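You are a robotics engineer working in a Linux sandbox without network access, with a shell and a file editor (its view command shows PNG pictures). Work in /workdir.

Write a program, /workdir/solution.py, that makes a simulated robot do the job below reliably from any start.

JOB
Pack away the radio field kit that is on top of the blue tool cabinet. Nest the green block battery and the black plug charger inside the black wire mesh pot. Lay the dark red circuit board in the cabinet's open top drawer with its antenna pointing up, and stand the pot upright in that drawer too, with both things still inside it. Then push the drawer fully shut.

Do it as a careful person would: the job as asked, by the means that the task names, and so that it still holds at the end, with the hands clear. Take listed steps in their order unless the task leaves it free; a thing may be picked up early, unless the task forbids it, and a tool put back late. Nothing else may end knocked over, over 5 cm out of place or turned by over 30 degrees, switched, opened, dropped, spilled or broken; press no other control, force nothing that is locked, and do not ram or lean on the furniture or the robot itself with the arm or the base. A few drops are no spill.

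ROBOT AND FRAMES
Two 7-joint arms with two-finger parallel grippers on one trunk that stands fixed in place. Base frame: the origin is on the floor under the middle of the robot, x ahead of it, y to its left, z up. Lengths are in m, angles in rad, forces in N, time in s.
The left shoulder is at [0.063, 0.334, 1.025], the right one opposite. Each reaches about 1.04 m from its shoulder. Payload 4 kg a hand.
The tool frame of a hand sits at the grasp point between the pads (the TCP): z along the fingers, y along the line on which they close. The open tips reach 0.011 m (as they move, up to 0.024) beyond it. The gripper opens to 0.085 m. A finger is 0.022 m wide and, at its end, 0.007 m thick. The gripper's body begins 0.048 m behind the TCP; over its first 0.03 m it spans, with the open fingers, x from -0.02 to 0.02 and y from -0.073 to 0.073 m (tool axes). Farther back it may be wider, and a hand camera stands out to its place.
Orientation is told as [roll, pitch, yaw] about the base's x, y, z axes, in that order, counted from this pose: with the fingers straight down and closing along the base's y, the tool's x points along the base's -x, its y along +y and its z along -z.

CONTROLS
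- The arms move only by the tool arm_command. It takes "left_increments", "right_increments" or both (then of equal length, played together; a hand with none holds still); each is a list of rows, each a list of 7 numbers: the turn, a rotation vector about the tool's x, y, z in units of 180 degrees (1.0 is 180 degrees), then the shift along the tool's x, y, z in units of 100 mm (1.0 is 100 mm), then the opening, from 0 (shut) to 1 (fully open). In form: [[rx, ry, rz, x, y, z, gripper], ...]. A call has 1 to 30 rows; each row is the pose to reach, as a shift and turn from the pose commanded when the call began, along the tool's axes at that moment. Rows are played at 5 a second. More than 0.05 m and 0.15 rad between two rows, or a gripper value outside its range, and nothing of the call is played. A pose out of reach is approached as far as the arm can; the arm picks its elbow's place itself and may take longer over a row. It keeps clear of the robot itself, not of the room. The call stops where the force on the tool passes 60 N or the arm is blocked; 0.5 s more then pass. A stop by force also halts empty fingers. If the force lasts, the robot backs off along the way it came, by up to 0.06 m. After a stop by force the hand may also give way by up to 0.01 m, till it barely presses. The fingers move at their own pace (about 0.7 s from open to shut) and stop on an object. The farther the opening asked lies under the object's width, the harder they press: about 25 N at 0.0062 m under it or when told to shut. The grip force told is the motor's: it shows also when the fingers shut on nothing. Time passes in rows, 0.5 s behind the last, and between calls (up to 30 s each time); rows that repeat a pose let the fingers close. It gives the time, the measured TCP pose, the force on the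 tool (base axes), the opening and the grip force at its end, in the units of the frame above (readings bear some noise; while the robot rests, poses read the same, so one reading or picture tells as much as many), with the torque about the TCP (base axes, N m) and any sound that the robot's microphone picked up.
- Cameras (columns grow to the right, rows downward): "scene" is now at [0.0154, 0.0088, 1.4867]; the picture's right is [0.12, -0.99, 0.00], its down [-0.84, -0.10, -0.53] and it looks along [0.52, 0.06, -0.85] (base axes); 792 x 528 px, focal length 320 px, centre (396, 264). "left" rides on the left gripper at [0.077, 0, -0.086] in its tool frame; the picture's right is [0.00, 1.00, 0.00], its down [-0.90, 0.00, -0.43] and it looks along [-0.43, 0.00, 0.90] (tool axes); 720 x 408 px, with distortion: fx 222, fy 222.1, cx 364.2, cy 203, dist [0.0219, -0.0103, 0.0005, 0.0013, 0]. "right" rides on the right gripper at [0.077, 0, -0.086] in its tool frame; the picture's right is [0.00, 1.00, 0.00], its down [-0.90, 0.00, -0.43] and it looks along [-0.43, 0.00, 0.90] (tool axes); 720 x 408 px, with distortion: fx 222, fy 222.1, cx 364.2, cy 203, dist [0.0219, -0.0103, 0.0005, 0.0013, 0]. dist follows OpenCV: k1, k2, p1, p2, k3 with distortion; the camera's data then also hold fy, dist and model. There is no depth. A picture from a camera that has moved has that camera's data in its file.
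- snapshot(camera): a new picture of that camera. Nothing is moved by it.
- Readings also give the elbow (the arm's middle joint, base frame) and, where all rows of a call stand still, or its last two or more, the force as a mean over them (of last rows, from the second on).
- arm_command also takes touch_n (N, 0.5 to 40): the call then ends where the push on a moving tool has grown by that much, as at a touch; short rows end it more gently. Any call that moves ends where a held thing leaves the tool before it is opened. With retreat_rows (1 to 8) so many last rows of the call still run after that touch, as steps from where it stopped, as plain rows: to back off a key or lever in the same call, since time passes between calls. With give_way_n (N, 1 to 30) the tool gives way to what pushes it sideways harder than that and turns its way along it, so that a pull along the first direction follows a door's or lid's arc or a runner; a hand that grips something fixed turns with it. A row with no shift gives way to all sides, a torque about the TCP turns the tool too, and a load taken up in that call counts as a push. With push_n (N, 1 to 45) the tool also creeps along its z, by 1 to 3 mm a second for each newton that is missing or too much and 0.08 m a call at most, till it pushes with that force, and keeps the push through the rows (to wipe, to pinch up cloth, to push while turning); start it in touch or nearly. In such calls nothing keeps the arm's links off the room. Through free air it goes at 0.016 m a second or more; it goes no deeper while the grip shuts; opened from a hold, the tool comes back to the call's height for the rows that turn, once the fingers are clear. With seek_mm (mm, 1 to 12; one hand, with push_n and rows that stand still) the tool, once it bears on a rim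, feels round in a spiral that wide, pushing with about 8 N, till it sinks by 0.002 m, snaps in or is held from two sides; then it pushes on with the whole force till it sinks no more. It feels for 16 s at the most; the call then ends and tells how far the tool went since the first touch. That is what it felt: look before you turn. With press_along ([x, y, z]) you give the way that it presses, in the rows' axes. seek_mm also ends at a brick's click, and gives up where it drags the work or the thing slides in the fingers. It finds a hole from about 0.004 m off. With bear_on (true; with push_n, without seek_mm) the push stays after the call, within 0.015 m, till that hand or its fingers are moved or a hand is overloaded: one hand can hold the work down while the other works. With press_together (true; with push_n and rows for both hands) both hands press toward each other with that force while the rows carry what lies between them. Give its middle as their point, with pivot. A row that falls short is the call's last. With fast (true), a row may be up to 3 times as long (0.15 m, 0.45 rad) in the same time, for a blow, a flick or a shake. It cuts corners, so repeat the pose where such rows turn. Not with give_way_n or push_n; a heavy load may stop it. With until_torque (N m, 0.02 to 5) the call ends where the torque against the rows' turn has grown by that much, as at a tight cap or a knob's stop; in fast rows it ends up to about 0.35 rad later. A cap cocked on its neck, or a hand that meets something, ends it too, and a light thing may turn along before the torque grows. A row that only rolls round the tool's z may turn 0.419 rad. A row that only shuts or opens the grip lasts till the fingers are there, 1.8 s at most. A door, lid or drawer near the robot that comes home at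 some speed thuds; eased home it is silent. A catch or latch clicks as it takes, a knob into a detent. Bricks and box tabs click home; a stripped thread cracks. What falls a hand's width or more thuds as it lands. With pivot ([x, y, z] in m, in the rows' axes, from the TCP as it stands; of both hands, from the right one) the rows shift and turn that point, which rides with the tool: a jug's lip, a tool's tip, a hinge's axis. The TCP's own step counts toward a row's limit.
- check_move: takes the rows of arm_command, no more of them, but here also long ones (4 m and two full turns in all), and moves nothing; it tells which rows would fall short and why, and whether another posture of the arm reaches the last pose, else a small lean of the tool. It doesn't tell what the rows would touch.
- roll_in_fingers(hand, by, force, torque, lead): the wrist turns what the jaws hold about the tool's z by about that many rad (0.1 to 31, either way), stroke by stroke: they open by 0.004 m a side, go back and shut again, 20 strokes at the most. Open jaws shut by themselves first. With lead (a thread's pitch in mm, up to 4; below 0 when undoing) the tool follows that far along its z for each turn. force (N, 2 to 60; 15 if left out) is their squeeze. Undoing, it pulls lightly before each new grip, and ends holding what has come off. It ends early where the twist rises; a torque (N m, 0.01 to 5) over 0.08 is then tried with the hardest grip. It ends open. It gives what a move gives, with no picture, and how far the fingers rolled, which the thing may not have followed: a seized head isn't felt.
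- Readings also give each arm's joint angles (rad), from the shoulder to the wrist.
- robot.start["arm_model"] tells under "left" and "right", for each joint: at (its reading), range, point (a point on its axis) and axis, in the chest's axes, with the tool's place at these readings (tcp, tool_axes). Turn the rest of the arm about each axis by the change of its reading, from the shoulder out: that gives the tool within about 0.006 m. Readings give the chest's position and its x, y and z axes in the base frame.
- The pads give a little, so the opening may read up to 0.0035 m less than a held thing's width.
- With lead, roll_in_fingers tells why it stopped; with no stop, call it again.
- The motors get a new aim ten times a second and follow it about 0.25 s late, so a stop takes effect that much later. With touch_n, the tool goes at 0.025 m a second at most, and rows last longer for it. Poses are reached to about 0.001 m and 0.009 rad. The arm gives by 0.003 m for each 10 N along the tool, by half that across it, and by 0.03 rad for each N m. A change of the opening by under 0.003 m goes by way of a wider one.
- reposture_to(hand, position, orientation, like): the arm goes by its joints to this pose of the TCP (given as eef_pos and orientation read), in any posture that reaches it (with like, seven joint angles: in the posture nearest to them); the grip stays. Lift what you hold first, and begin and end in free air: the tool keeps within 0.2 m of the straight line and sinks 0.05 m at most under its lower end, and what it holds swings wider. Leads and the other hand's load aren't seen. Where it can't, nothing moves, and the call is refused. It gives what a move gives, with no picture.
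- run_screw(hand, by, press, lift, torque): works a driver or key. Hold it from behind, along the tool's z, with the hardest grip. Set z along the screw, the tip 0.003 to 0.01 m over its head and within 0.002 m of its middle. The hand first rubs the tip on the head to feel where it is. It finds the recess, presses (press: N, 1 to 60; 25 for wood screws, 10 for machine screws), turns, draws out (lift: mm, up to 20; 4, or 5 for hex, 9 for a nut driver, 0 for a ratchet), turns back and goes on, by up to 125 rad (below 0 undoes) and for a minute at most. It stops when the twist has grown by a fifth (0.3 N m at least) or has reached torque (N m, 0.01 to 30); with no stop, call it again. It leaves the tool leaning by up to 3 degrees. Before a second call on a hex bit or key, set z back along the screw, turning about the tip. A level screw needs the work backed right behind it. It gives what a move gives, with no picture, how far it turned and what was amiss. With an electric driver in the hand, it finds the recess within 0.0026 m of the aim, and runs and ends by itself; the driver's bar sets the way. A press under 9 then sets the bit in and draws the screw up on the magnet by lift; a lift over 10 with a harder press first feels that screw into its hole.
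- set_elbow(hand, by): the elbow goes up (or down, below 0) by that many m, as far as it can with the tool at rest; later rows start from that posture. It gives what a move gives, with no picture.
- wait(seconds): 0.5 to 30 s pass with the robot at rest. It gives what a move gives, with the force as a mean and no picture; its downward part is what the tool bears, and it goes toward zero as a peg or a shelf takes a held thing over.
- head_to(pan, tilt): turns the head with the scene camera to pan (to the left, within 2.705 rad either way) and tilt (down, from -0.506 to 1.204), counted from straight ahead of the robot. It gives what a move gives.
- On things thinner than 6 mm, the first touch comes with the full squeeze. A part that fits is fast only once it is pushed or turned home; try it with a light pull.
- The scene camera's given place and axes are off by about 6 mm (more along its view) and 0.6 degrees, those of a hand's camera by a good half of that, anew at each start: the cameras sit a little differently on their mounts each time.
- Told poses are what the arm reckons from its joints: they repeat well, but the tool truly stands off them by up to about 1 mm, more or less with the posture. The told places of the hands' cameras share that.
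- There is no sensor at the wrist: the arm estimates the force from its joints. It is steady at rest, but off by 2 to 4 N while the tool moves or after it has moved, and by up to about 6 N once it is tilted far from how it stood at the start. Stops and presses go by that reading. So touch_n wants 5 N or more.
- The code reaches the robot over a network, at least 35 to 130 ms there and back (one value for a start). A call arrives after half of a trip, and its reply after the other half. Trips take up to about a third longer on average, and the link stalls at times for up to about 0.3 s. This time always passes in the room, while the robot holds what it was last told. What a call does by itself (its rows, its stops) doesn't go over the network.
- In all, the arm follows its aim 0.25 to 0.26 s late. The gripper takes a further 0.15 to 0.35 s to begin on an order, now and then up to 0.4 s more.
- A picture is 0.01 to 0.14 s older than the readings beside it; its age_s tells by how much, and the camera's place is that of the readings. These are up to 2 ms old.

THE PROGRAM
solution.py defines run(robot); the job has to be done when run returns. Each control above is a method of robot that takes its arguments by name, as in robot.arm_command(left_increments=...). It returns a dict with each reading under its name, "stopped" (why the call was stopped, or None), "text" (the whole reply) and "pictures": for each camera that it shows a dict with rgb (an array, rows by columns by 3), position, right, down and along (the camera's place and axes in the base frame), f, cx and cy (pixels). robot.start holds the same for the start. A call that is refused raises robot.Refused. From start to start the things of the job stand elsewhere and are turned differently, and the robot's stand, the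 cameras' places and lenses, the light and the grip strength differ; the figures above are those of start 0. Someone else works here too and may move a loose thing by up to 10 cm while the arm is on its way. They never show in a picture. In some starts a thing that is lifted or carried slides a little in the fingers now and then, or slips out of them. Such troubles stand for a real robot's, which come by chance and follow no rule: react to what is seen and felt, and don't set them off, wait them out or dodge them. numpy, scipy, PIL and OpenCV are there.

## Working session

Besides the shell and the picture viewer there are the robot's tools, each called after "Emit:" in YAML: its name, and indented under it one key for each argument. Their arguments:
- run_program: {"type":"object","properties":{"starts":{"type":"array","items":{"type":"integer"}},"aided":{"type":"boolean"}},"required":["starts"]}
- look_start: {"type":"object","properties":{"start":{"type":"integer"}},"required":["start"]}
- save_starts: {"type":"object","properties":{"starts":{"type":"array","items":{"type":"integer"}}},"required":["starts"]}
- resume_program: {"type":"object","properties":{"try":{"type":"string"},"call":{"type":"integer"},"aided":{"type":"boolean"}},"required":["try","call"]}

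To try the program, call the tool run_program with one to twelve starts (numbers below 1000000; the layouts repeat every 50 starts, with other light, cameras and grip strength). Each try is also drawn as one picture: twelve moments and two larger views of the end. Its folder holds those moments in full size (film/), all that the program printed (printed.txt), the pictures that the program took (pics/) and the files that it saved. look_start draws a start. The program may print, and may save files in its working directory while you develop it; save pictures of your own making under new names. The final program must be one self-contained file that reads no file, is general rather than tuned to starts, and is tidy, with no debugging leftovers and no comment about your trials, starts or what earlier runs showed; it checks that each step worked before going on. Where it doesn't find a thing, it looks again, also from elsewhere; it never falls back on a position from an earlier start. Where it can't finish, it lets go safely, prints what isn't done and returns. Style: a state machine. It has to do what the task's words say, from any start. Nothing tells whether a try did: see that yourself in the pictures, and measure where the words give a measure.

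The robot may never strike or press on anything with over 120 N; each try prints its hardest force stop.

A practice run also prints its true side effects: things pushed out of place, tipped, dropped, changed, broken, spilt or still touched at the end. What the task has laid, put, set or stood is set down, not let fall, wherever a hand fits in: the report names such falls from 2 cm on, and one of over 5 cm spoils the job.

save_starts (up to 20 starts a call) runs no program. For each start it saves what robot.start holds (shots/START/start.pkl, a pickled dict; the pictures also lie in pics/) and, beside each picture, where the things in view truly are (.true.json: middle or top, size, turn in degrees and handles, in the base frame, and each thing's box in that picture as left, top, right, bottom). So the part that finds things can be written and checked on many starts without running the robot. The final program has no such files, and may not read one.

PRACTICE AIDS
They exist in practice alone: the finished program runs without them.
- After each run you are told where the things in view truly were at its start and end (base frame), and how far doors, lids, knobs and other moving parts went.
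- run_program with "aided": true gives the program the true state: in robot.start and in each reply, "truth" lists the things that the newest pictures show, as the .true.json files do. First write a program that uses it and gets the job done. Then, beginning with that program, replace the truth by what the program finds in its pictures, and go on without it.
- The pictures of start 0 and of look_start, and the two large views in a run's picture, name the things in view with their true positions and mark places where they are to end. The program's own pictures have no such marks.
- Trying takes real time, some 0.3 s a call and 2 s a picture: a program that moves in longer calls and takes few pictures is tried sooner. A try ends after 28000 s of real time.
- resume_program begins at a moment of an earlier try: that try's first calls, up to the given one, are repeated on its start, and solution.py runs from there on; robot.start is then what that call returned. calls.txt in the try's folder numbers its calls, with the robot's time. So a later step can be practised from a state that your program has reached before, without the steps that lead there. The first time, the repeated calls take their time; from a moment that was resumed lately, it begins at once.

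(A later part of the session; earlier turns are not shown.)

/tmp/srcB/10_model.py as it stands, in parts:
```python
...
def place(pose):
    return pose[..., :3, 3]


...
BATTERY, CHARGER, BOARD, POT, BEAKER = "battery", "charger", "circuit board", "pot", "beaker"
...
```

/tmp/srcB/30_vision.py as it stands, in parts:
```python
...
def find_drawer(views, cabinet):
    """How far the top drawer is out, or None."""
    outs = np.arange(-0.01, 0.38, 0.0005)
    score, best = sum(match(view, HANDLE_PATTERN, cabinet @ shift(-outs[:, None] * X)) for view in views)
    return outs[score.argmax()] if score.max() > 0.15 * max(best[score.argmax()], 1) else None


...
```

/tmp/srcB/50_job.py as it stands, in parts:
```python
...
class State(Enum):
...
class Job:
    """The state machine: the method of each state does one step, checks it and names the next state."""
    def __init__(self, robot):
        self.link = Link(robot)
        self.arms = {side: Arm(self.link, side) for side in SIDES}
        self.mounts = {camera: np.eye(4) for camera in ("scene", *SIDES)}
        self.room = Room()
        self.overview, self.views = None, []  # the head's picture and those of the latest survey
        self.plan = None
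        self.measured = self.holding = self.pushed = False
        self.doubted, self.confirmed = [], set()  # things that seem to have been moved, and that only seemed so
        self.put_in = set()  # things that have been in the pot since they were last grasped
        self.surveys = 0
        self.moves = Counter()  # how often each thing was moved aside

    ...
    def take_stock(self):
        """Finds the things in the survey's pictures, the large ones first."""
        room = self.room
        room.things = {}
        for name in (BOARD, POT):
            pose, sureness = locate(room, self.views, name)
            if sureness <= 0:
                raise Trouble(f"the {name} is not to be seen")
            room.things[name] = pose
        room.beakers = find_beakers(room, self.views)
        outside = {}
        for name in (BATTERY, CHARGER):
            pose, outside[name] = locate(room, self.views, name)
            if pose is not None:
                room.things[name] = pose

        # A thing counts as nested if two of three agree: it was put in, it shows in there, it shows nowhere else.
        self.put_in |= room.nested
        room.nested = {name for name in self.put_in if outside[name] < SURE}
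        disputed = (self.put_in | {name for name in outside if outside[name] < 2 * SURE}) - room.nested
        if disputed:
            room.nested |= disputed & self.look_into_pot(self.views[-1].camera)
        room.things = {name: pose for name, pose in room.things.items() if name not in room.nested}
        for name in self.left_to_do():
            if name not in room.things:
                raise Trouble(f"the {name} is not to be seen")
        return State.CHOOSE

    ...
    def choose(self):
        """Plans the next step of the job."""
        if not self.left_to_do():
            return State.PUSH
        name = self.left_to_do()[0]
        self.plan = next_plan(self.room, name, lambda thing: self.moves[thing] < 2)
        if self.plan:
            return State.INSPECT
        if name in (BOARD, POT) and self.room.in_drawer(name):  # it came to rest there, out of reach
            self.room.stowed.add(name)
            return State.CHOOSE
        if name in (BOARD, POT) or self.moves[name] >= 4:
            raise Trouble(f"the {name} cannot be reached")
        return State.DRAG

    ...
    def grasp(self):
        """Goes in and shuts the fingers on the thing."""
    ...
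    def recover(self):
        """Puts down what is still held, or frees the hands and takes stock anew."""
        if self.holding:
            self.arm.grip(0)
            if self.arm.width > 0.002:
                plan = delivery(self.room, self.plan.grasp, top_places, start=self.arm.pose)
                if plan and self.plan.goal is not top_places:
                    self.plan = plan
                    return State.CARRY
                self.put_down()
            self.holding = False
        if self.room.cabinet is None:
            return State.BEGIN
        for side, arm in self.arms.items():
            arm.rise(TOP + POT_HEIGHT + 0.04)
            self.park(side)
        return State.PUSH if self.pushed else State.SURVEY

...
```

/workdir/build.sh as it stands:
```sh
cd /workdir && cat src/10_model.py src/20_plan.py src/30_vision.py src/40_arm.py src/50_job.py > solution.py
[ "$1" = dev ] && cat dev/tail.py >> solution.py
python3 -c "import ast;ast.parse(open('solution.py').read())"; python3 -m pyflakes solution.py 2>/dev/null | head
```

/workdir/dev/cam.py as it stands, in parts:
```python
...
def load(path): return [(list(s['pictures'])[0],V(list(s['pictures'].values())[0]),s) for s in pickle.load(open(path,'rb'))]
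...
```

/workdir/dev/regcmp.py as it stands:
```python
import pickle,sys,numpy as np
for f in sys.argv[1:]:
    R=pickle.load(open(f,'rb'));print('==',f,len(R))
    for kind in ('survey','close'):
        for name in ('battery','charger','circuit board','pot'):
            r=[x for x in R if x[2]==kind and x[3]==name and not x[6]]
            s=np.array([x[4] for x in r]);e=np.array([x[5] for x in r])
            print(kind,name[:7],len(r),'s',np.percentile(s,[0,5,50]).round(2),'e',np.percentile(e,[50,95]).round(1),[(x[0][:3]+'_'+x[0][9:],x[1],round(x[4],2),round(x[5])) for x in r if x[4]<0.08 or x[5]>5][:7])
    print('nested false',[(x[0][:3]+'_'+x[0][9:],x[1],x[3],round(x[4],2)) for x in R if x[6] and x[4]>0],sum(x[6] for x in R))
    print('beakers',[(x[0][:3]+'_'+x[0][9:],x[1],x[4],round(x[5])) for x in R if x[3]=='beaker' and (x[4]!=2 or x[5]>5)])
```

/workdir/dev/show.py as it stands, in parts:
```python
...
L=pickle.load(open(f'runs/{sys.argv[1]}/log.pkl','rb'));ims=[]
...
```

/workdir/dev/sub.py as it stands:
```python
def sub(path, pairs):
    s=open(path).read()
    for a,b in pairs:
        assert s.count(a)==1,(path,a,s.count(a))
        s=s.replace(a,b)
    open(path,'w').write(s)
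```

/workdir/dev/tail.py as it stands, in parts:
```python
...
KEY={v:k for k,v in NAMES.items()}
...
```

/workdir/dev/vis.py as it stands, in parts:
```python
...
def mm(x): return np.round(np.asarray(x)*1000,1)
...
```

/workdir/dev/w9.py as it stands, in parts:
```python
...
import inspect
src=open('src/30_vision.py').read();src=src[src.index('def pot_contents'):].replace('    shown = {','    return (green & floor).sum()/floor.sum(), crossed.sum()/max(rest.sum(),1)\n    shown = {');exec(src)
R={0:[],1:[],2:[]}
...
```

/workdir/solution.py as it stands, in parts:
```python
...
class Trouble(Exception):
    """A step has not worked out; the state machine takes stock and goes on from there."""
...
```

```bash
cd /workdir && cp /tmp/srcB/30_vision.py src/30_vision.py && python3 - <<'E'
import sys;sys.path.insert(0,'dev')
from sub import sub
sub('src/30_vision.py',[
('''    return outs[score.argmax()] if score.max() > 0.15 * max(best[score.argmax()], 1) else None
''','''    share = score / (best + 0.5)
    return outs[share.argmax()] if share.max() > 0.2 else None
''')])
E
sed -n 22,48p runs/029_start4028/trace.txt; python3 - <<'E'
exec(open('dev/vis.py').read())
n='029_start4028';L=pickle.load(open(f'runs/{n}/log.pkl','rb'));C=pickle.load(open(f'runs/{n}/calls.pkl','rb'))
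for i,e in enumerate(L[8:22],8):
    t=e['known'][KEY[CHARGER]];print(i,e['stack'][0],e['call'],t['centre'],t['yaw'],t['tilt'],CHARGER in e['things'] and mm(place(e['things'][CHARGER])))
for i in range(86,98):
    c,a,r,st=C[i]
    if 'right_eef_pos' in r: print(i,c,a,st,mm(r['right_eef_pos']),np.round(r['right_ft_force']),r['right_grip_width'],(r['stopped'] or '')[:70])
E
python3 dev/show.py 028_start3025 1 3 4 69
```

```text
carry calls 39-42 t93 cpu0 battery right nestings c0>5 w0.0175
fit 8 pot 0.62 b2.0
aim calls 42-43 t93 cpu0 battery right nestings c0>5 w0.0175
nest calls 43-48 t105 cpu0 battery right nestings c0>5 w0.0224
locate 9 pot n1 s0.28 e1.7
check calls 48-51 t109 cpu0 battery right nestings c0>5 w0.0851
choose calls 51-51 t109 cpu7 charger left top_places c11>1 w0.0851
locate 10 charger n1 s0.40 e2.8
fit 10 charger 0.99 b2.1
inspect calls 51-57 t128 cpu2 charger left top_places c10>1 w0.0851
fit 11 charger 0.95 b2.1
reach calls 57-60 t131 cpu0 charger left top_places c10>1 w0.0605
grasp calls 60-63 t137 cpu0 charger left top_places c10>1 w0.0360
carry calls 63-65 t144 cpu0 charger left top_places c10>1 w0.0360
set_down calls 65-70 t154 cpu0 charger left top_places c10>1 w0.0458
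locate 12 charger n1 s0.29 e2.1
check calls 70-73 t156 cpu1 charger left top_places c10>1 w0.0847
choose calls 73-73 t156 cpu1 charger right nestings c0>5 w0.0851
locate 13 charger n1 s0.31 e2.6
fit 13 charger 0.81 b2.5
inspect calls 73-79 t170 cpu2 charger right nestings c0>5 w0.0851
fit 14 charger 0.49 b1.0
reach calls 79-83 t177 cpu0 charger right nestings c0>5 w0.0605
grasp calls 83-89 t190 cpu0 charger right nestings c0>5 w0.0605
recover calls 89-96 t204 cpu0 charger right nestings c0>5 w0.0605
survey calls 96-130 t251 cpu2 charger right nestings c0>5 w0.0851
locate 20 circuit board n6 s0.24 e1.3
8 aim 43 [0.882, 0.262, 0.862] 9.0 0 [879.2 262.8 862. ]
9 check 51 [0.882, 0.262, 0.862] 9.0 0 [879.2 262.8 862. ]
10 inspect 57 [0.882, 0.262, 0.862] 9.0 0 [879.2 262.8 862. ]
11 reach 60 [0.882, 0.262, 0.862] 9.0 0 [879.5 260.7 862. ]
12 check 73 [0.681, 0.22, 0.862] 9.0 0 [678.4 219.4 862. ]
13 inspect 79 [0.681, 0.22, 0.862] 9.0 0 [679.  219.2 862. ]
14 reach 83 [0.681, 0.22, 0.862] 9.0 0 [680.6 217.4 862. ]
15 survey 101 [0.701, 0.136, 0.862] 9.0 0 [680.6 217.4 862. ]
16 survey 106 [0.701, 0.136, 0.862] 9.0 0 [680.6 217.4 862. ]
17 survey 114 [0.701, 0.136, 0.862] 9.0 0 [680.6 217.4 862. ]
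18 survey 120 [0.701, 0.136, 0.862] 9.0 0 [680.6 217.4 862. ]
19 survey 124 [0.701, 0.136, 0.862] 9.0 0 [680.6 217.4 862. ]
20 survey 130 [0.701, 0.136, 0.862] 9.0 0 [680.6 217.4 862. ]
21 inspect 137 [0.701, 0.136, 0.862] 9.0 0 [698.9 136.4 862. ]
86 arm_command {} grasp [651.4 211.9 877.2] [ 2. -3.  2.] 0.0605 
87 arm_command {} grasp [651.4 211.9 877.2] [ 2. -3.  2.] 0.0605 
88 arm_command {} grasp [608.9 204.3 920.8] [4. 0. 1.] 0.0605 
89 arm_command {'touch_n': 14.0} recover [609.8 204.8 988.7] [ 1. -1.  0.] 0.0605 
90 arm_command {} recover [609.5 204.9 987.8] [ 0. -1.  0.] 0.0605 
91 arm_command {} recover [ 539.7   77.8 1028. ] [-2.  1. -0.] 0.0605 
92 arm_command {} recover [ 467.   -54.2 1068.6] [ 1.  3. -0.] 0.0605 
93 arm_command {} recover [ 389.5 -191.8 1110.5] [1. 1. 1.] 0.0605 
94 arm_command {} recover [ 319.8 -319.1 1150.5] [ 2.  2. -0.] 0.0605 
95 set_elbow {'hand': 'right', 'by': 0.3} recover [ 320.  -319.  1150.4] [1. 2. 0.] 0.0605 
96 arm_command {} survey [ 320.  -319.  1150.4] [2. 2. 0.] 0.0605 
97 set_elbow {'hand': 'right', 'by': 0.3} survey [ 320.  -319.  1150.4] [ 1.  2. -0.] 0.0605 
```

View /workdir/v/a.png

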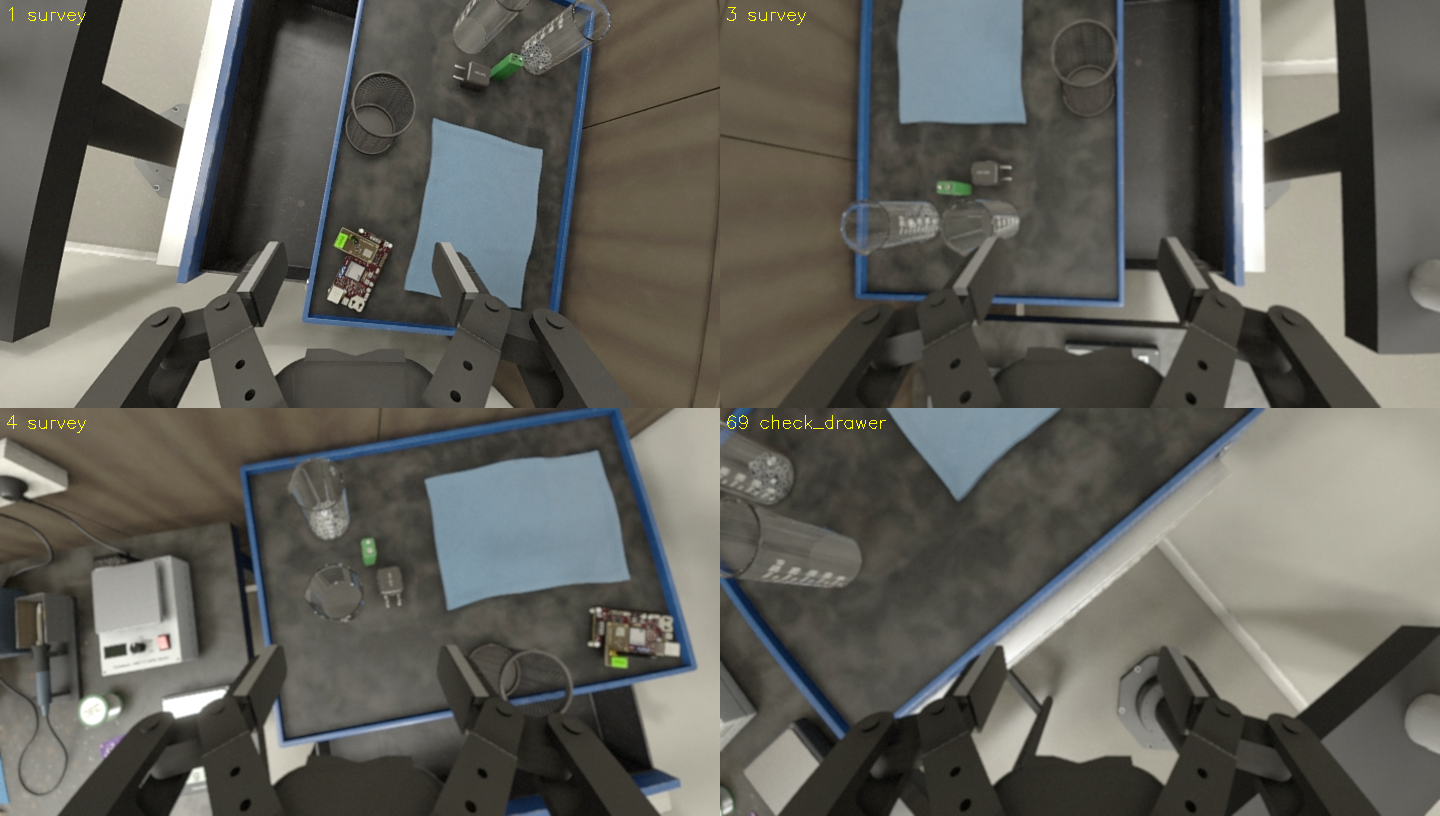

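```bash
cd /workdir; cp -r src dev/src_030; rm -rf /tmp/srcA; cp -r src /tmp/srcA; (SRC=/tmp/srcA OMP_NUM_THREADS=1 nohup python3 dev/reg.py dev/reg_f.pkl > /tmp/reg_f.log 2>&1 &); sh build.sh dev; df -h /workdir | tail -1
```

```text
/dev/vda        252G  6.8G   75G   9% /
```

Emit:
run_program:
  starts: [5008,5015,5016,5018,5019,5020,5021,5024,5026,5027,5029,5031]
  aided: true

```text
start 5008: the program ran to its end; ended at 270 s after 131 calls; force stops 0; side effects: none; picture: runs/030_start5008/film.png
truly, at the start (base frame, m): block battery middle [0.831, 0.011, 0.874], turned 23.0 degrees; pen pot middle [0.648, -0.072, 0.899], turned 5.0 degrees; plug charger middle [0.659, 0.254, 0.862], turned 171.0 degrees; dark red radio development board middle [0.678, -0.276, 0.858], turned 66.0 degrees; top tool cabinet drawer inside top [0.616, -0.04, 0.706], turned -90.0 degrees; top tool cabinet drawer middle [0.519, -0.04, 0.741], slid to 0.2 (shut 0.0, open 0.375)
truly, at the end (base frame, m): block battery middle [0.753, -0.003, 0.719], turned 178.0 degrees; pen pot middle [0.743, -0.005, 0.755], turned 17.0 degrees; plug charger middle [0.752, -0.002, 0.759], turned 121.0 degrees; dark red radio development board middle [0.709, -0.213, 0.714], turned 5.0 degrees; top tool cabinet drawer middle [0.719, -0.04, 0.741], slid to -0.0 (shut 0.0, open 0.375); TARE key middle [0.561, 0.397, 0.822], slid to -0.0 (shut 0.0, open 0.002)
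truly, parts that move: top tool cabinet drawer slides from 0 (shut) to 375 (open) mm: 200 at the start, -0 to 200 on the way, -0 at the end; TARE key slides from 0 (shut) to 2 (open) mm: -0 at the start, -0 to -0 on the way, -0 at the end; hot plate switch turns from -12 (shut) to 12 (open) degrees: -12 at the start, -12 to -12 on the way, -12 at the end; hot plate heat knob turns from -120 (shut) to 120 (open) degrees: -0 at the start, -0 to -0 on the way, -0 at the end; hot plate cooling rotor turns from 0 (shut) to 360 (open) degrees: 0 at the start, 0 to 0 on the way, 0 at the end; second tool cabinet drawer slides from 0 (shut) to 375 (open) mm: 0 at the start, 0 to 0 on the way, 0 at the end
The battery is in the pot.
The charger is in the pot.
The circuit board is in the drawer.
The pot is in the drawer.
The drawer is shut, and the job is done.
steps 37 pics 20 ['drawer -0.0004999999999999918']

start 5015: the program ran to its end; ended at 535 s after 263 calls; force stops 0; side effects: none; picture: runs/030_start5015/film.png
truly, at the start (base frame, m): block battery middle [0.671, 0.184, 0.874], turned -166.0 degrees; pen pot middle [0.593, -0.013, 0.899], turned 79.0 degrees; plug charger middle [0.674, 0.038, 0.862], turned -94.0 degrees; dark red radio development board middle [0.61, -0.338, 0.858], turned 35.0 degrees; top tool cabinet drawer inside top [0.566, -0.09, 0.706], turned -90.0 degrees; top tool cabinet drawer middle [0.469, -0.09, 0.741], slid to 0.2 (shut 0.0, open 0.375); stub antenna middle [0.664, -0.349, 0.896], turned 35.0 degrees; radio module middle [0.649, -0.349, 0.867], turned 35.0 degrees; purple pasted board middle [0.565, 0.54, 0.801], turned -78.0 degrees; TARE key middle [0.511, 0.347, 0.822], slid to -0.0 (shut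 0.0, open 0.002); parts scale middle [0.565, 0.385, 0.811], turned -90.0 degrees; solder reel middle [0.645, 0.555, 0.813], turned -70.0 degrees
truly, at the end (base frame, m): top tool cabinet drawer middle [0.669, -0.09, 0.741], slid to -0.0 (shut 0.0, open 0.375); TARE key middle [0.511, 0.347, 0.822], slid to -0.0 (shut 0.0, open 0.002); parts scale middle [0.565, 0.385, 0.811], turned -90.0 degrees
truly, parts that move: top tool cabinet drawer slides from 0 (shut) to 375 (open) mm: 200 at the start, -0 to 200 on the way, -0 at the end; TARE key slides from 0 (shut) to 2 (open) mm: -0 at the start, -0 to -0 on the way, -0 at the end; hot plate switch turns from -12 (shut) to 12 (open) degrees: -12 at the start, -12 to -12 on the way, -12 at the end; hot plate heat knob turns from -120 (shut) to 120 (open) degrees: -0 at the start, -0 to -0 on the way, -0 at the end; hot plate cooling rotor turns from 0 (shut) to 360 (open) degrees: 0 at the start, 0 to 0 on the way, 0 at the end
The battery is in the pot.
  STOP 64 
CARRY: the left arm did not get through: stopped in row 8 (left hand): the held thing left the tool; the commanded pose is now the measured one
  STOP 108 
CARRY: the left arm did not get through: stopped in row 9 (left hand): the held thing left the tool; the commanded pose is now the measured one
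The charger is in the pot.
  STOP 176 
CARRY: the right arm did not get through: stopped in row 6 (right hand): the held thing left the tool; the commanded pose is now the measured one
The circuit board is in the drawer.
The pot is in the drawer.
The drawer is shut, and the job is done.
steps 61 pics 44 ['drawer 8.673617379884035e-18']

start 5016: the program ran to its end; ended at 400 s after 194 calls; force stops 0; side effects: none; picture: runs/030_start5016/film.png
truly, at the start (base frame, m): block battery middle [0.589, 0.115, 0.874], turned 110.0 degrees; pen pot middle [0.608, 0.007, 0.899], turned 105.0 degrees; plug charger middle [0.718, 0.064, 0.862], turned -99.0 degrees; dark red radio development board middle [0.623, -0.176, 0.858], turned 50.0 degrees; top tool cabinet drawer inside top [0.566, -0.04, 0.706], turned -90.0 degrees; top tool cabinet drawer middle [0.469, -0.04, 0.741], slid to 0.2 (shut 0.0, open 0.375); TARE key middle [0.511, 0.397, 0.822], slid to -0.0 (shut 0.0, open 0.002); empty beaker middle [0.75, 0.16, 0.897], turned -90.0 degrees; parts scale middle [0.565, 0.435, 0.811], turned -90.0 degrees; stub antenna middle [0.677, -0.172, 0.896], turned 50.0 degrees; radio module middle [0.663, -0.176, 0.867], turned 50.0 degrees
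truly, at the end (base frame, m): top tool cabinet drawer middle [0.669, -0.04, 0.741], slid to -0.0 (shut 0.0, open 0.375); TARE key middle [0.511, 0.397, 0.822], slid to -0.0 (shut 0.0, open 0.002); parts scale middle [0.565, 0.435, 0.811], turned -90.0 degrees
truly, parts that move: top tool cabinet drawer slides from 0 (shut) to 375 (open) mm: 200 at the start, -0 to 200 on the way, -0 at the end; TARE key slides from 0 (shut) to 2 (open) mm: -0 at the start, -0 to -0 on the way, -0 at the end; hot plate switch turns from -12 (shut) to 12 (open) degrees: -12 at the start, -12 to -12 on the way, -12 at the end; hot plate heat knob turns from -120 (shut) to 120 (open) degrees: -0 at the start, -0 to -0 on the way, -0 at the end
The battery is in the pot.
The charger is in the pot.
  STOP 100 
CARRY: the right arm did not get through: stopped in row 6 (right hand): the held thing left the tool; the commanded pose is now the measured one
The circuit board is in the drawer.
The pot is in the drawer.
The drawer is shut, and the job is done.
steps 49 pics 31 ['drawer -0.0009999999999999922']

start 5018: the program ran to its end; ended at 369 s after 174 calls; force stops 0; side effects: none; picture: runs/030_start5018/film.png
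truly, at the start (base frame, m): block battery middle [0.947, 0.149, 0.874], turned -177.0 degrees; pen pot middle [0.723, 0.109, 0.899], turned 84.0 degrees; plug charger middle [0.75, -0.003, 0.862], turned -102.0 degrees; dark red radio development board middle [0.736, -0.23, 0.858], turned 162.0 degrees; top tool cabinet drawer inside top [0.666, 0.01, 0.706], turned -90.0 degrees; top tool cabinet drawer middle [0.569, 0.01, 0.741], slid to 0.2 (shut 0.0, open 0.375); stub antenna middle [0.712, -0.18, 0.896], turned 162.0 degrees; radio module middle [0.721, -0.192, 0.867], turned 162.0 degrees
truly, at the end (base frame, m): block battery middle [0.781, 0.11, 0.719], turned -123.0 degrees; pen pot middle [0.79, 0.112, 0.755], turned 82.0 degrees; plug charger middle [0.797, 0.127, 0.758], turned 58.0 degrees; dark red radio development board middle [0.754, -0.162, 0.714], turned 177.0 degrees; top tool cabinet drawer middle [0.769, 0.01, 0.741], slid to 0.0 (shut 0.0, open 0.375); TARE key middle [0.611, 0.447, 0.822], slid to -0.0 (shut 0.0, open 0.002)
truly, parts that move: top tool cabinet drawer slides from 0 (shut) to 375 (open) mm: 200 at the start, -0 to 200 on the way, 0 at the end; TARE key slides from 0 (shut) to 2 (open) mm: -0 at the start, -0 to -0 on the way, -0 at the end; hot plate switch turns from -12 (shut) to 12 (open) degrees: -12 at the start, -12 to -12 on the way, -12 at the end; hot plate heat knob turns from -120 (shut) to 120 (open) degrees: -0 at the start, -0 to -0 on the way, -0 at the end; hot plate cooling rotor turns from 0 (shut) to 360 (open) degrees: 0 at the start, 0 to 0 on the way, 0 at the end; second tool cabinet drawer slides from 0 (shut) to 375 (open) mm: 0 at the start, 0 to 0 on the way, 0 at the end
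SET_DOWN: the battery is no longer in the fingers
The battery is in the pot.
The charger is in the pot.
The circuit board is in the drawer.
The pot is in the drawer.
The drawer is shut, and the job is done.
steps 46 pics 28 ['drawer 0.0005000000000000091']

start 5019: the program ran to its end; ended at 404 s after 197 calls; force stops 0; side effects: none; picture: runs/030_start5019/film.png
truly, at the start (base frame, m): block battery middle [0.75, 0.25, 0.874], turned 73.0 degrees; pen pot middle [0.717, 0.044, 0.899], turned 124.0 degrees; plug charger middle [0.697, 0.255, 0.862], turned -83.0 degrees; dark red radio development board middle [0.733, -0.268, 0.858], turned 91.0 degrees; top tool cabinet drawer inside top [0.666, 0.01, 0.706], turned -90.0 degrees; top tool cabinet drawer middle [0.569, 0.01, 0.741], slid to 0.2 (shut 0.0, open 0.375); stub antenna middle [0.772, -0.229, 0.896], turned 91.0 degrees; radio module middle [0.764, -0.242, 0.867], turned 91.0 degrees
truly, at the end (base frame, m): top tool cabinet drawer middle [0.769, 0.01, 0.741], slid to -0.0 (shut 0.0, open 0.375); TARE key middle [0.611, 0.447, 0.822], slid to -0.0 (shut 0.0, open 0.002)
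truly, parts that move: top tool cabinet drawer slides from 0 (shut) to 375 (open) mm: 200 at the start, -0 to 200 on the way, -0 at the end; TARE key slides from 0 (shut) to 2 (open) mm: -0 at the start, -0 to -0 on the way, -0 at the end; hot plate switch turns from -12 (shut) to 12 (open) degrees: -12 at the start, -12 to -12 on the way, -12 at the end; hot plate heat knob turns from -120 (shut) to 120 (open) degrees: -0 at the start, -0 to -0 on the way, -0 at the end; hot plate cooling rotor turns from 0 (shut) to 360 (open) degrees: 0 at the start, 0 to 0 on the way, 0 at the end; second tool cabinet drawer slides from 0 (shut) to 375 (open) mm: 0 at the start, 0 to 0 on the way, 0 at the end
The battery is in the pot.
The charger has been moved.
The charger is in the pot.
  STOP 97 
CARRY: the right arm did not get through: stopped in row 5 (right hand): the held thing left the tool; the commanded pose is now the measured one
The circuit board is in the drawer.
The pot is in the drawer.
The drawer is shut, and the job is done.
steps 49 pics 31 ['drawer -0.0009999999999999922']

start 5020: the program ran to its end; ended at 323 s after 157 calls; force stops 0; side effects: none; picture: runs/030_start5020/film.png
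truly, at the start (base frame, m): block battery middle [0.64, 0.062, 0.874], turned -15.0 degrees; pen pot middle [0.622, -0.094, 0.899], turned 47.0 degrees; plug charger middle [0.595, 0.122, 0.862], turned -153.0 degrees; dark red radio development board middle [0.631, -0.2, 0.858], turned -90.0 degrees; top tool cabinet drawer inside top [0.566, -0.04, 0.706], turned -90.0 degrees; top tool cabinet drawer middle [0.469, -0.04, 0.741], slid to 0.2 (shut 0.0, open 0.375); stub antenna middle [0.591, -0.238, 0.896], turned -90.0 degrees; radio module middle [0.599, -0.225, 0.867], turned -90.0 degrees
truly, at the end (base frame, m): top tool cabinet drawer middle [0.669, -0.04, 0.741], slid to -0.0 (shut 0.0, open 0.375); TARE key middle [0.511, 0.397, 0.822], slid to -0.0 (shut 0.0, open 0.002); parts scale middle [0.565, 0.435, 0.811], turned -90.0 degrees
truly, parts that move: top tool cabinet drawer slides from 0 (shut) to 375 (open) mm: 200 at the start, -0 to 200 on the way, -0 at the end; TARE key slides from 0 (shut) to 2 (open) mm: -0 at the start, -0 to -0 on the way, -0 at the end; hot plate switch turns from -12 (shut) to 12 (open) degrees: -12 at the start, -12 to -12 on the way, -12 at the end; hot plate heat knob turns from -120 (shut) to 120 (open) degrees: -0 at the start, -0 to -0 on the way, -0 at the end
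The pot has been moved.
The battery is in the pot.
The charger is in the pot.
The circuit board is in the drawer.
The pot is in the drawer.
The drawer is shut, and the job is done.
steps 44 pics 25 ['drawer -0.0014999999999999927']

start 5021: the program ran to its end; ended at 294 s after 134 calls; force stops 0; side effects: none; picture: runs/030_start5021/film.png
truly, at the start (base frame, m): block battery middle [0.592, -0.184, 0.874], turned -13.0 degrees; pen pot middle [0.75, -0.001, 0.899], turned -4.0 degrees; plug charger middle [0.603, 0.165, 0.862], turned 75.0 degrees; dark red radio development board middle [0.634, -0.354, 0.859], turned 167.0 degrees; top tool cabinet drawer inside top [0.566, -0.09, 0.706], turned -90.0 degrees; top tool cabinet drawer middle [0.469, -0.09, 0.741], slid to 0.2 (shut 0.0, open 0.375); stub antenna middle [0.606, -0.306, 0.896], turned 167.0 degrees; radio module middle [0.616, -0.317, 0.867], turned 167.0 degrees; TARE key middle [0.511, 0.347, 0.822], slid to -0.0 (shut 0.0, open 0.002)
truly, at the end (base frame, m): top tool cabinet drawer middle [0.669, -0.09, 0.741], slid to -0.0 (shut 0.0, open 0.375); TARE key middle [0.511, 0.347, 0.822], slid to -0.0 (shut 0.0, open 0.002); parts scale middle [0.565, 0.385, 0.811], turned -90.0 degrees; purple pasted board middle [0.565, 0.54, 0.801], turned -78.0 degrees
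truly, parts that move: top tool cabinet drawer slides from 0 (shut) to 375 (open) mm: 200 at the start, -0 to 200 on the way, -0 at the end; TARE key slides from 0 (shut) to 2 (open) mm: -0 at the start, -0 to -0 on the way, -0 at the end; hot plate switch turns from -12 (shut) to 12 (open) degrees: -12 at the start, -12 to -12 on the way, -12 at the end; hot plate heat knob turns from -120 (shut) to 120 (open) degrees: -0 at the start, -0 to -0 on the way, -0 at the end; hot plate cooling rotor turns from 0 (shut) to 360 (open) degrees: 0 at the start, 0 to 0 on the way, 0 at the end
The battery is in the pot.
The charger is in the pot.
The circuit board is in the drawer.
The pot is in the drawer.
The drawer is shut, and the job is done.
steps 40 pics 22 ['drawer 8.673617379884035e-18']

start 5024: the program ran to its end; ended at 466 s after 223 calls; force stops 0; side effects: none; picture: runs/030_start5024/film.png
truly, at the start (base frame, m): block battery middle [0.809, 0.202, 0.874], turned -17.0 degrees; pen pot middle [0.702, 0.118, 0.899], turned 140.0 degrees; plug charger middle [0.752, 0.011, 0.862], turned 47.0 degrees; dark red radio development board middle [0.735, -0.275, 0.858], turned 175.0 degrees; top tool cabinet drawer inside top [0.666, -0.09, 0.706], turned -90.0 degrees; top tool cabinet drawer middle [0.569, -0.09, 0.741], slid to 0.2 (shut 0.0, open 0.375)
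truly, at the end (base frame, m): block battery middle [0.802, 0.112, 0.719], turned 154.0 degrees; pen pot middle [0.79, 0.12, 0.755], turned 138.0 degrees; plug charger middle [0.778, 0.122, 0.728], turned -114.0 degrees; dark red radio development board middle [0.756, -0.263, 0.714], turned -173.0 degrees; top tool cabinet drawer middle [0.769, -0.09, 0.741], slid to -0.0 (shut 0.0, open 0.375); TARE key middle [0.611, 0.347, 0.822], slid to -0.0 (shut 0.0, open 0.002)
truly, parts that move: top tool cabinet drawer slides from 0 (shut) to 375 (open) mm: 200 at the start, -0 to 200 on the way, -0 at the end; TARE key slides from 0 (shut) to 2 (open) mm: -0 at the start, -0 to -0 on the way, -0 at the end; hot plate switch turns from -12 (shut) to 12 (open) degrees: -12 at the start, -12 to -12 on the way, -12 at the end; hot plate heat knob turns from -120 (shut) to 120 (open) degrees: -0 at the start, -0 to -0 on the way, -0 at the end; hot plate cooling rotor turns from 0 (shut) to 360 (open) degrees: 0 at the start, 0 to 0 on the way, 0 at the end
The battery is in the pot.
The charger is in the pot.
  STOP 82 
CARRY: the right arm did not get through: stopped in row 5 (right hand): the held thing left the tool; the commanded pose is now the measured one
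  STOP 124 
CARRY: the right arm did not get through: stopped in row 5 (right hand): the held thing left the tool; the commanded pose is now the measured one
The circuit board is in the drawer.
The pot is in the drawer.
The drawer is shut, and the job is done.
steps 53 pics 36 ['drawer 8.673617379884035e-18']

start 5026: the program ran to its end; ended at 292 s after 137 calls; force stops 0; side effects: none; picture: runs/030_start5026/film.png
truly, at the start (base frame, m): block battery middle [0.681, -0.108, 0.874], turned -66.0 degrees; pen pot middle [0.758, -0.115, 0.899], turned -87.0 degrees; plug charger middle [0.854, 0.025, 0.862], turned 29.0 degrees; dark red radio development board middle [0.689, -0.329, 0.858], turned -2.0 degrees; top tool cabinet drawer inside top [0.666, -0.09, 0.706], turned -90.0 degrees; top tool cabinet drawer middle [0.569, -0.09, 0.741], slid to 0.2 (shut 0.0, open 0.375); TARE key middle [0.611, 0.347, 0.822], slid to -0.0 (shut 0.0, open 0.002); stub antenna middle [0.725, -0.371, 0.896], turned -2.0 degrees; radio module middle [0.713, -0.362, 0.867], turned -2.0 degrees
truly, at the end (base frame, m): block battery middle [0.785, -0.088, 0.719], turned -58.0 degrees; pen pot middle [0.791, -0.091, 0.755], turned -74.0 degrees; plug charger middle [0.788, -0.091, 0.74], turned -80.0 degrees; dark red radio development board middle [0.757, -0.299, 0.714], turned 43.0 degrees; top tool cabinet drawer middle [0.769, -0.09, 0.741], slid to -0.0 (shut 0.0, open 0.375); TARE key middle [0.611, 0.347, 0.822], slid to -0.0 (shut 0.0, open 0.002)
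truly, parts that move: top tool cabinet drawer slides from 0 (shut) to 375 (open) mm: 200 at the start, -0 to 200 on the way, -0 at the end; TARE key slides from 0 (shut) to 2 (open) mm: -0 at the start, -0 to -0 on the way, -0 at the end; hot plate switch turns from -12 (shut) to 12 (open) degrees: -12 at the start, -12 to -12 on the way, -12 at the end; hot plate heat knob turns from -120 (shut) to 120 (open) degrees: -0 at the start, -0 to -0 on the way, -0 at the end
The battery is in the pot.
The charger is in the pot.
The circuit board is in the drawer.
The pot is in the drawer.
The drawer is shut, and the job is done.
steps 37 pics 20 ['drawer -0.0014999999999999927']

start 5027: the program ran to its end; ended at 278 s after 131 calls; force stops 0; side effects: none; picture: runs/030_start5027/film.png
truly, at the start (base frame, m): block battery middle [0.792, 0.1, 0.874], turned -20.0 degrees; pen pot middle [0.743, -0.053, 0.899], turned 26.0 degrees; plug charger middle [0.752, 0.18, 0.862], turned 70.0 degrees; dark red radio development board middle [0.762, -0.188, 0.859], turned 43.0 degrees; top tool cabinet drawer inside top [0.716, -0.04, 0.706], turned -90.0 degrees; top tool cabinet drawer middle [0.619, -0.04, 0.741], slid to 0.2 (shut 0.0, open 0.375)
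truly, at the end (base frame, m): block battery middle [0.853, -0.002, 0.724], turned -85.0 degrees; pen pot middle [0.843, -0.006, 0.755], turned 39.0 degrees; plug charger middle [0.846, -0.007, 0.749], turned -136.0 degrees; dark red radio development board middle [0.808, -0.215, 0.714], turned -1.0 degrees; top tool cabinet drawer middle [0.819, -0.04, 0.741], slid to 0.0 (shut 0.0, open 0.375)
truly, parts that move: top tool cabinet drawer slides from 0 (shut) to 375 (open) mm: 200 at the start, -0 to 200 on the way, 0 at the end; TARE key slides from 0 (shut) to 2 (open) mm: -0 at the start, -0 to -0 on the way, -0 at the end; hot plate switch turns from -12 (shut) to 12 (open) degrees: -12 at the start, -12 to -12 on the way, -12 at the end; hot plate heat knob turns from -120 (shut) to 120 (open) degrees: -0 at the start, -0 to -0 on the way, -0 at the end
The battery is in the pot.
The charger is in the pot.
The circuit board is in the drawer.
The pot is in the drawer.
The drawer is shut, and the job is done.
steps 37 pics 20 ['drawer -0.0009999999999999922']

start 5029: the program ran to its end; ended at 307 s after 146 calls; force stops 0; side effects: none; picture: runs/030_start5029/film.png
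truly, at the start (base frame, m): block battery middle [0.794, 0.199, 0.874], turned 4.0 degrees; pen pot middle [0.839, 0.014, 0.899], turned 46.0 degrees; plug charger middle [0.871, 0.145, 0.862], turned -61.0 degrees; dark red radio development board middle [0.811, -0.215, 0.858], turned 165.0 degrees; top tool cabinet drawer inside top [0.766, 0.01, 0.706], turned -90.0 degrees; top tool cabinet drawer middle [0.669, 0.01, 0.741], slid to 0.2 (shut 0.0, open 0.375)
truly, at the end (base frame, m): top tool cabinet drawer middle [0.869, 0.01, 0.741], slid to -0.0 (shut 0.0, open 0.375)
truly, parts that move: top tool cabinet drawer slides from 0 (shut) to 375 (open) mm: 200 at the start, -0 to 200 on the way, -0 at the end; TARE key slides from 0 (shut) to 2 (open) mm: -0 at the start, -0 to -0 on the way, -0 at the end; hot plate switch turns from -12 (shut) to 12 (open) degrees: -12 at the start, -12 to -12 on the way, -12 at the end; hot plate heat knob turns from -120 (shut) to 120 (open) degrees: -0 at the start, -0 to -0 on the way, -0 at the end; hot plate cooling rotor turns from 0 (shut) to 360 (open) degrees: 0 at the start, 0 to 0 on the way, 0 at the end; second tool cabinet drawer slides from 0 (shut) to 375 (open) mm: 0 at the start, 0 to 0 on the way, 0 at the end
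The battery is in the pot.
The charger is in the pot.
The circuit board is in the drawer.
The pot is in the drawer.
The drawer is shut, and the job is done.
steps 41 pics 23 ['drawer -0.0004999999999999918']

start 5031: the program ran to its end; ended at 316 s after 147 calls; force stops 0; side effects: none; picture: runs/030_start5031/film.png
truly, at the start (base frame, m): block battery middle [0.769, 0.067, 0.874], turned 99.0 degrees; pen pot middle [0.743, -0.049, 0.899], turned 32.0 degrees; plug charger middle [0.849, 0.136, 0.862], turned -1.0 degrees; dark red radio development board middle [0.726, -0.227, 0.858], turned 6.0 degrees; top tool cabinet drawer inside top [0.666, 0.01, 0.706], turned -90.0 degrees; top tool cabinet drawer middle [0.569, 0.01, 0.741], slid to 0.2 (shut 0.0, open 0.375)
truly, at the end (base frame, m): block battery middle [0.782, 0.046, 0.724], turned 54.0 degrees; pen pot middle [0.79, 0.046, 0.755], turned 47.0 degrees; dark red radio development board middle [0.759, -0.165, 0.714], turned 6.0 degrees; top tool cabinet drawer middle [0.769, 0.01, 0.741], slid to -0.0 (shut 0.0, open 0.375); TARE key middle [0.611, 0.447, 0.822], slid to -0.0 (shut 0.0, open 0.002)
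truly, parts that move: top tool cabinet drawer slides from 0 (shut) to 375 (open) mm: 200 at the start, -0 to 200 on the way, -0 at the end; TARE key slides from 0 (shut) to 2 (open) mm: -0 at the start, -0 to -0 on the way, -0 at the end; hot plate switch turns from -12 (shut) to 12 (open) degrees: -12 at the start, -12 to -12 on the way, -12 at the end; hot plate heat knob turns from -120 (shut) to 120 (open) degrees: -0 at the start, -0 to -0 on the way, -0 at the end
The battery is in the pot.
The charger is in the pot.
The circuit board is in the drawer.
The pot is in the drawer.
The drawer is shut, and the job is done.
steps 41 pics 23 ['drawer -0.0014999999999999927']
```

```bash
cd /workdir; cat > dev/w25.py <<'E'
import pickle,glob,re,numpy as np,collections
cnt=collections.Counter()
for d in sorted(glob.glob('runs/01[5-8]_*')+glob.glob('runs/02[59]_*')+glob.glob('runs/03*')):
    try: T=[l for l in open(d+'/trace.txt') if ' calls ' in l];C=pickle.load(open(d+'/calls.pkl','rb'))
    except: continue
    for g,a,b in zip(T,T[1:],T[2:]):
        if g.startswith('grasp') and a.startswith('carry'):
            m=re.search(r'calls (\d+)-(\d+) .*cpu\d+ (.*) (left|right) (\w+) c',a);i,j,name,side=int(m[1]),int(m[2]),m[3],m[4]
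            r0=C[i-1][2];w=r0[side+'_grip_width'];slip=b.startswith('recover')
            cnt[(name[:7],round(w,2),slip)]+=1
            if slip:
                r=C[j-1][2];print(d[5:],name[:7],'w%.4f'%w,'F%.0f'%r0[side+'_gripper_force'],'moved',np.round(1000*(np.array(r[side+'_eef_pos'])-r0[side+'_eef_pos'])),'t%.1f'%(r['clock']-r0['clock']),[round(1000*c[2][side+'_grip_width'],1) for c in C[i:j] if side+'_grip_width' in c[2]])
print(sorted(cnt.items()))
E
python3 dev/w25.py; python3 dev/regcmp.py dev/reg_f.pkl; pgrep -f dev/reg.py
```

```text
016_start136 battery w0.0177 F24 moved [-49. -47.  94.] t4.5 [17.7, 0.0]
016_start162 circuit w0.0604 F29 moved [-104.    2.   50.] t3.5 [60.4, 0.0]
016_start28 circuit w0.0605 F39 moved [ 0.  1. 49.] t2.1 [0.0]
017_start1002 charger w0.0360 F20 moved [  -3. -224.  150.] t7.9 [36.0, 36.0, 0.0]
018_start1018 battery w0.0175 F43 moved [  1.   1. 120.] t3.9 [0.0, 0.0]
018_start1018 charger w0.0361 F43 moved [-14.  14. 132.] t6.6 [36.1, 0.0]
018_start1021 circuit w0.0605 F36 moved [-25.  18.  49.] t3.0 [60.5, 0.0]
018_start1029 battery w0.0177 F23 moved [ 26. -98. 121.] t5.2 [17.7, 0.0]
018_start1031 battery w0.0175 F38 moved [ -18. -100.  143.] t5.3 [17.5, 0.0]
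025_start1039 battery w0.0268 F20 moved [  27. -182.  130.] t9.3 [26.4, 26.4, 0.0]
025_start1039 pot w0.0053 F18 moved [-4.  5. 50.] t2.6 [0.0, 0.0]
025_start2012 circuit w0.0605 F42 moved [-83.   4.  50.] t3.3 [60.5, 0.0]
025_start2012 circuit w0.0605 F42 moved [-27.  -1.  48.] t2.7 [60.5, 5.6]
025_start2017 circuit w0.0604 F32 moved [-15.   5.  48.] t2.7 [49.8, 0.0]
029_start4000 battery w0.0177 F24 moved [ 0.  0. 72.] t2.3 [0.0]
029_start4002 battery w0.0176 F33 moved [-0. -1. 74.] t2.3 [0.0]
029_start4011 battery w0.0264 F25 moved [-1.  1. 60.] t2.0 [0.0]
030_start5015 charger w0.0363 F28 moved [ 0.  1. 62.] t2.1 [0.0]
030_start5015 charger w0.0361 F27 moved [-0. -2. 72.] t2.3 [0.0]
030_start5015 circuit w0.0605 F28 moved [-0.  1. 49.] t2.8 [0.0]
030_start5016 circuit w0.0605 F42 moved [ 1. -1. 49.] t2.0 [0.0]
030_start5019 circuit w0.0216 F39 moved [-0. -0. 41.] t2.1 [0.0]
030_start5024 circuit w0.0609 F23 moved [ 1. -0. 39.] t2.3 [0.0]
030_start5024 circuit w0.0609 F23 moved [-0. -1. 40.] t2.4 [0.0]
[(('battery', 0.02, False), 51), (('battery', 0.02, True), 6), (('battery', 0.03, False), 28), (('battery', 0.03, True), 2), (('charger', 0.04, False), 76), (('charger', 0.04, True), 4), (('circuit', 0.02, False), 15), (('circuit', 0.02, True), 1), (('circuit', 0.06, False), 53), (('circuit', 0.06, True), 10), (('pot', 0.0, False), 13), (('pot', 0.01, False), 59), (('pot', 0.01, True), 1)]
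== dev/reg_f.pkl 707
survey battery 59 s [0.17 0.18 0.25] e [1.4 2.7] [('018_1031', 7, 0.26, 7)]
survey charger 68 s [0.13 0.18 0.32] e [1.5 2.4] []
survey circuit 88 s [0.06 0.13 0.21] e [1.2 3.2] [('018_1021', 1, 0.06, 1)]
survey pot 88 s [0.   0.04 0.33] e [  1.  651.3] [('017_1008', 15, 0.0, 1000), ('017_1008', 21, 0.0, 1000), ('017_1008', 27, 0.0, 1000), ('017_1008', 33, 0.0, 1000), ('017_1008', 39, 0.0, 1000)]
close battery 84 s [0.08 0.09 0.27] e [1.8 3.8] []
close charger 68 s [-0.04  0.21  0.33] e [1.6 3.9] [('026_1033', 33, 0.07, 88), ('026_1033', 34, 0.04, 75), ('026_1033', 35, -0.04, 271)]
close circuit 54 s [0.23 0.26 0.31] e [1.2 3. ] []
close pot 61 s [0.12 0.14 0.27] e [1.3 2.9] []
nested false [('025_2009', 31, 'charger', 0.07)] 49
beakers [('016_530', 1, 2, 5), ('018_1008', 1, 2, 5), ('018_1016', 1, 2, 5), ('018_1021', 1, 2, 8), ('018_1021', 17, 2, 6), ('018_1026', 1, 2, 5), ('018_1031', 1, 2, 6)]
10124
```

```bash
cd /workdir && python3 - <<'E'
import sys;sys.path.insert(0,'dev')
from sub import sub
sub('src/50_job.py',[
('''        self.measured = self.holding = self.pushed = False
''','''        self.measured = self.holding = self.pushed = False
        self.up_to_date = False  # whether stock has been taken since the last trouble
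'''),
('''                raise Trouble(f"the {name} is not to be seen")
        return State.CHOOSE
''','''                raise Trouble(f"the {name} is not to be seen")
        self.up_to_date = True
        return State.CHOOSE
'''),
('''        """Plans the next step of the job."""
''','''        """Plans the next step of the job."""
        if not self.up_to_date:
            return State.SURVEY
'''),
('''        """Puts down what is still held, or frees the hands and takes stock anew."""
''','''        """Puts down what is still held and draws the hands back, so that stock can be taken anew."""
        self.up_to_date = False
'''),
])
E
sh build.sh dev && cat >> solution.py <<'E'
_aim=Job.aim;ONCE=set()
def aim_(self):
    if self.plan.grasp.name not in ONCE:
        ONCE.add(self.plan.grasp.name);raise Trouble('test fault')
    return _aim(self)
Job.aim=aim_
E
python3 dev/regcmp.py dev/reg_f.pkl | cut -c1-200; pgrep -f dev/reg.py
```

```text
== dev/reg_f.pkl 741
survey battery 61 s [0.17 0.18 0.25] e [1.4 2.7] [('018_1031', 7, 0.26, 7)]
survey charger 71 s [0.13 0.19 0.32] e [1.4 2.4] []
survey circuit 93 s [0.06 0.13 0.2 ] e [1.2 3.2] [('018_1021', 1, 0.06, 1)]
survey pot 93 s [0.   0.07 0.33] e [  1.  402.2] [('017_1008', 15, 0.0, 1000), ('017_1008', 21, 0.0, 1000), ('017_1008', 27, 0.0, 1000), ('017_1008', 33, 0.0, 1000), ('017_1008', 39, 0.0, 1000)]
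close battery 86 s [0.08 0.09 0.27] e [1.8 3.8] []
close charger 70 s [-0.04  0.19  0.33] e [1.5 3.9] [('026_1033', 33, 0.07, 88), ('026_1033', 34, 0.04, 75), ('026_1033', 35, -0.04, 271)]
close circuit 58 s [0.23 0.26 0.31] e [1.2 3. ] []
close pot 62 s [0.12 0.14 0.27] e [1.3 2.9] []
nested false [('025_2009', 31, 'charger', 0.07)] 54
beakers [('016_530', 1, 2, 5), ('018_1008', 1, 2, 5), ('018_1016', 1, 2, 5), ('018_1021', 1, 2, 8), ('018_1021', 17, 2, 6), ('018_1026', 1, 2, 5), ('018_1031', 1, 2, 6)]
10124
```

Emit:
run_program:
  starts: [6009,6036]
  aided: true

```text
start 6009: the program ran to its end; ended at 981 s after 490 calls; force stops 0; side effects: none; picture: runs/031_start6009/film.png
truly, at the start (base frame, m): block battery middle [0.886, -0.035, 0.874], turned 178.0 degrees; pen pot middle [0.799, -0.014, 0.899], turned -69.0 degrees; plug charger middle [0.901, 0.095, 0.862], turned 174.0 degrees; dark red radio development board middle [0.842, -0.19, 0.858], turned -179.0 degrees; top tool cabinet drawer inside top [0.766, 0.01, 0.706], turned -90.0 degrees; top tool cabinet drawer middle [0.669, 0.01, 0.741], slid to 0.2 (shut 0.0, open 0.375)
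truly, at the end (base frame, m): top tool cabinet drawer middle [0.869, 0.01, 0.741], slid to -0.0 (shut 0.0, open 0.375)
truly, parts that move: top tool cabinet drawer slides from 0 (shut) to 375 (open) mm: 200 at the start, -0 to 200 on the way, -0 at the end; TARE key slides from 0 (shut) to 2 (open) mm: -0 at the start, -0 to -0 on the way, -0 at the end; hot plate switch turns from -12 (shut) to 12 (open) degrees: -12 at the start, -12 to -12 on the way, -12 at the end; hot plate heat knob turns from -120 (shut) to 120 (open) degrees: -0 at the start, -0 to -0 on the way, -0 at the end; hot plate cooling rotor turns from 0 (shut) to 360 (open) degrees: 0 at the start, 0 to 0 on the way, 0 at the end
The pot is on a handier spot.
AIM: test fault
The battery is on a handier spot.
  STOP 137 
CARRY: the left arm did not get through: stopped in row 14 (left hand): the held thing left the tool; the commanded pose is now the measured one
The battery is on a handier spot.
  STOP 234 
CARRY: the left arm did not get through: stopped in row 12 (left hand): the held thing left the tool; the commanded pose is now the measured one
The battery is in the pot.
AIM: test fault
The charger is on a handier spot.
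  STOP 354 
CARRY: the left arm did not get through: stopped in row 12 (left hand): the held thing left the tool; the commanded pose is now the measured one
The charger is in the pot.
The circuit board is in the drawer.
The pot is in the drawer.
The drawer is shut, and the job is done.
steps 123 pics 85 ['drawer -0.0009999999999999922']

start 6036: the program ran to its end; ended at 804 s after 403 calls; force stops 0; side effects: none; picture: runs/031_start6036/film.png
truly, at the start (base frame, m): block battery middle [0.883, 0.052, 0.874], turned 137.0 degrees; pen pot middle [0.762, -0.057, 0.899], turned -52.0 degrees; plug charger middle [0.919, 0.248, 0.862], turned 6.0 degrees; dark red radio development board middle [0.776, -0.224, 0.858], turned 86.0 degrees; top tool cabinet drawer inside top [0.716, -0.04, 0.706], turned -90.0 degrees; top tool cabinet drawer middle [0.619, -0.04, 0.741], slid to 0.2 (shut 0.0, open 0.375)
truly, at the end (base frame, m): block battery middle [0.839, 0.096, 0.719], turned -91.0 degrees; pen pot middle [0.846, 0.099, 0.755], turned -43.0 degrees; plug charger middle [0.849, 0.097, 0.74], turned -117.0 degrees; dark red radio development board middle [0.808, -0.179, 0.714], turned 145.0 degrees; top tool cabinet drawer middle [0.819, -0.04, 0.741], slid to -0.0 (shut 0.0, open 0.375)
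truly, parts that move: top tool cabinet drawer slides from 0 (shut) to 375 (open) mm: 200 at the start, -0 to 200 on the way, -0 at the end; TARE key slides from 0 (shut) to 2 (open) mm: -0 at the start, -0 to -0 on the way, -0 at the end; hot plate switch turns from -12 (shut) to 12 (open) degrees: -12 at the start, -12 to -12 on the way, -12 at the end; hot plate heat knob turns from -120 (shut) to 120 (open) degrees: -0 at the start, -0 to -0 on the way, -0 at the end; hot plate cooling rotor turns from 0 (shut) to 360 (open) degrees: 0 at the start, 0 to 0 on the way, 0 at the end; power source slide switch slides from 0 (shut) to 3 (open) mm: 0 at the start, 0 to 0 on the way, 0 at the end; second tool cabinet drawer slides from 0 (shut) to 375 (open) mm: 0 at the start, 0 to 0 on the way, 0 at the end
AIM: test fault
The battery is on a handier spot.
  STOP 97 
CARRY: the right arm did not get through: stopped in row 11 (right hand): the held thing left the tool; the commanded pose is now the measured one
The battery is on a handier spot.
The battery is in the pot.
The charger is on a handier spot.
  STOP 213 
CARRY: the left arm did not get through: stopped in row 10 (left hand): the held thing left the tool; the commanded pose is now the measured one
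AIM: test fault
The charger is on a handier spot.
The charger is in the pot.
The circuit board is in the drawer.
The pot is in the drawer.
The drawer is shut, and the job is done.
steps 98 pics 67 ['drawer -0.0004999999999999918']
```

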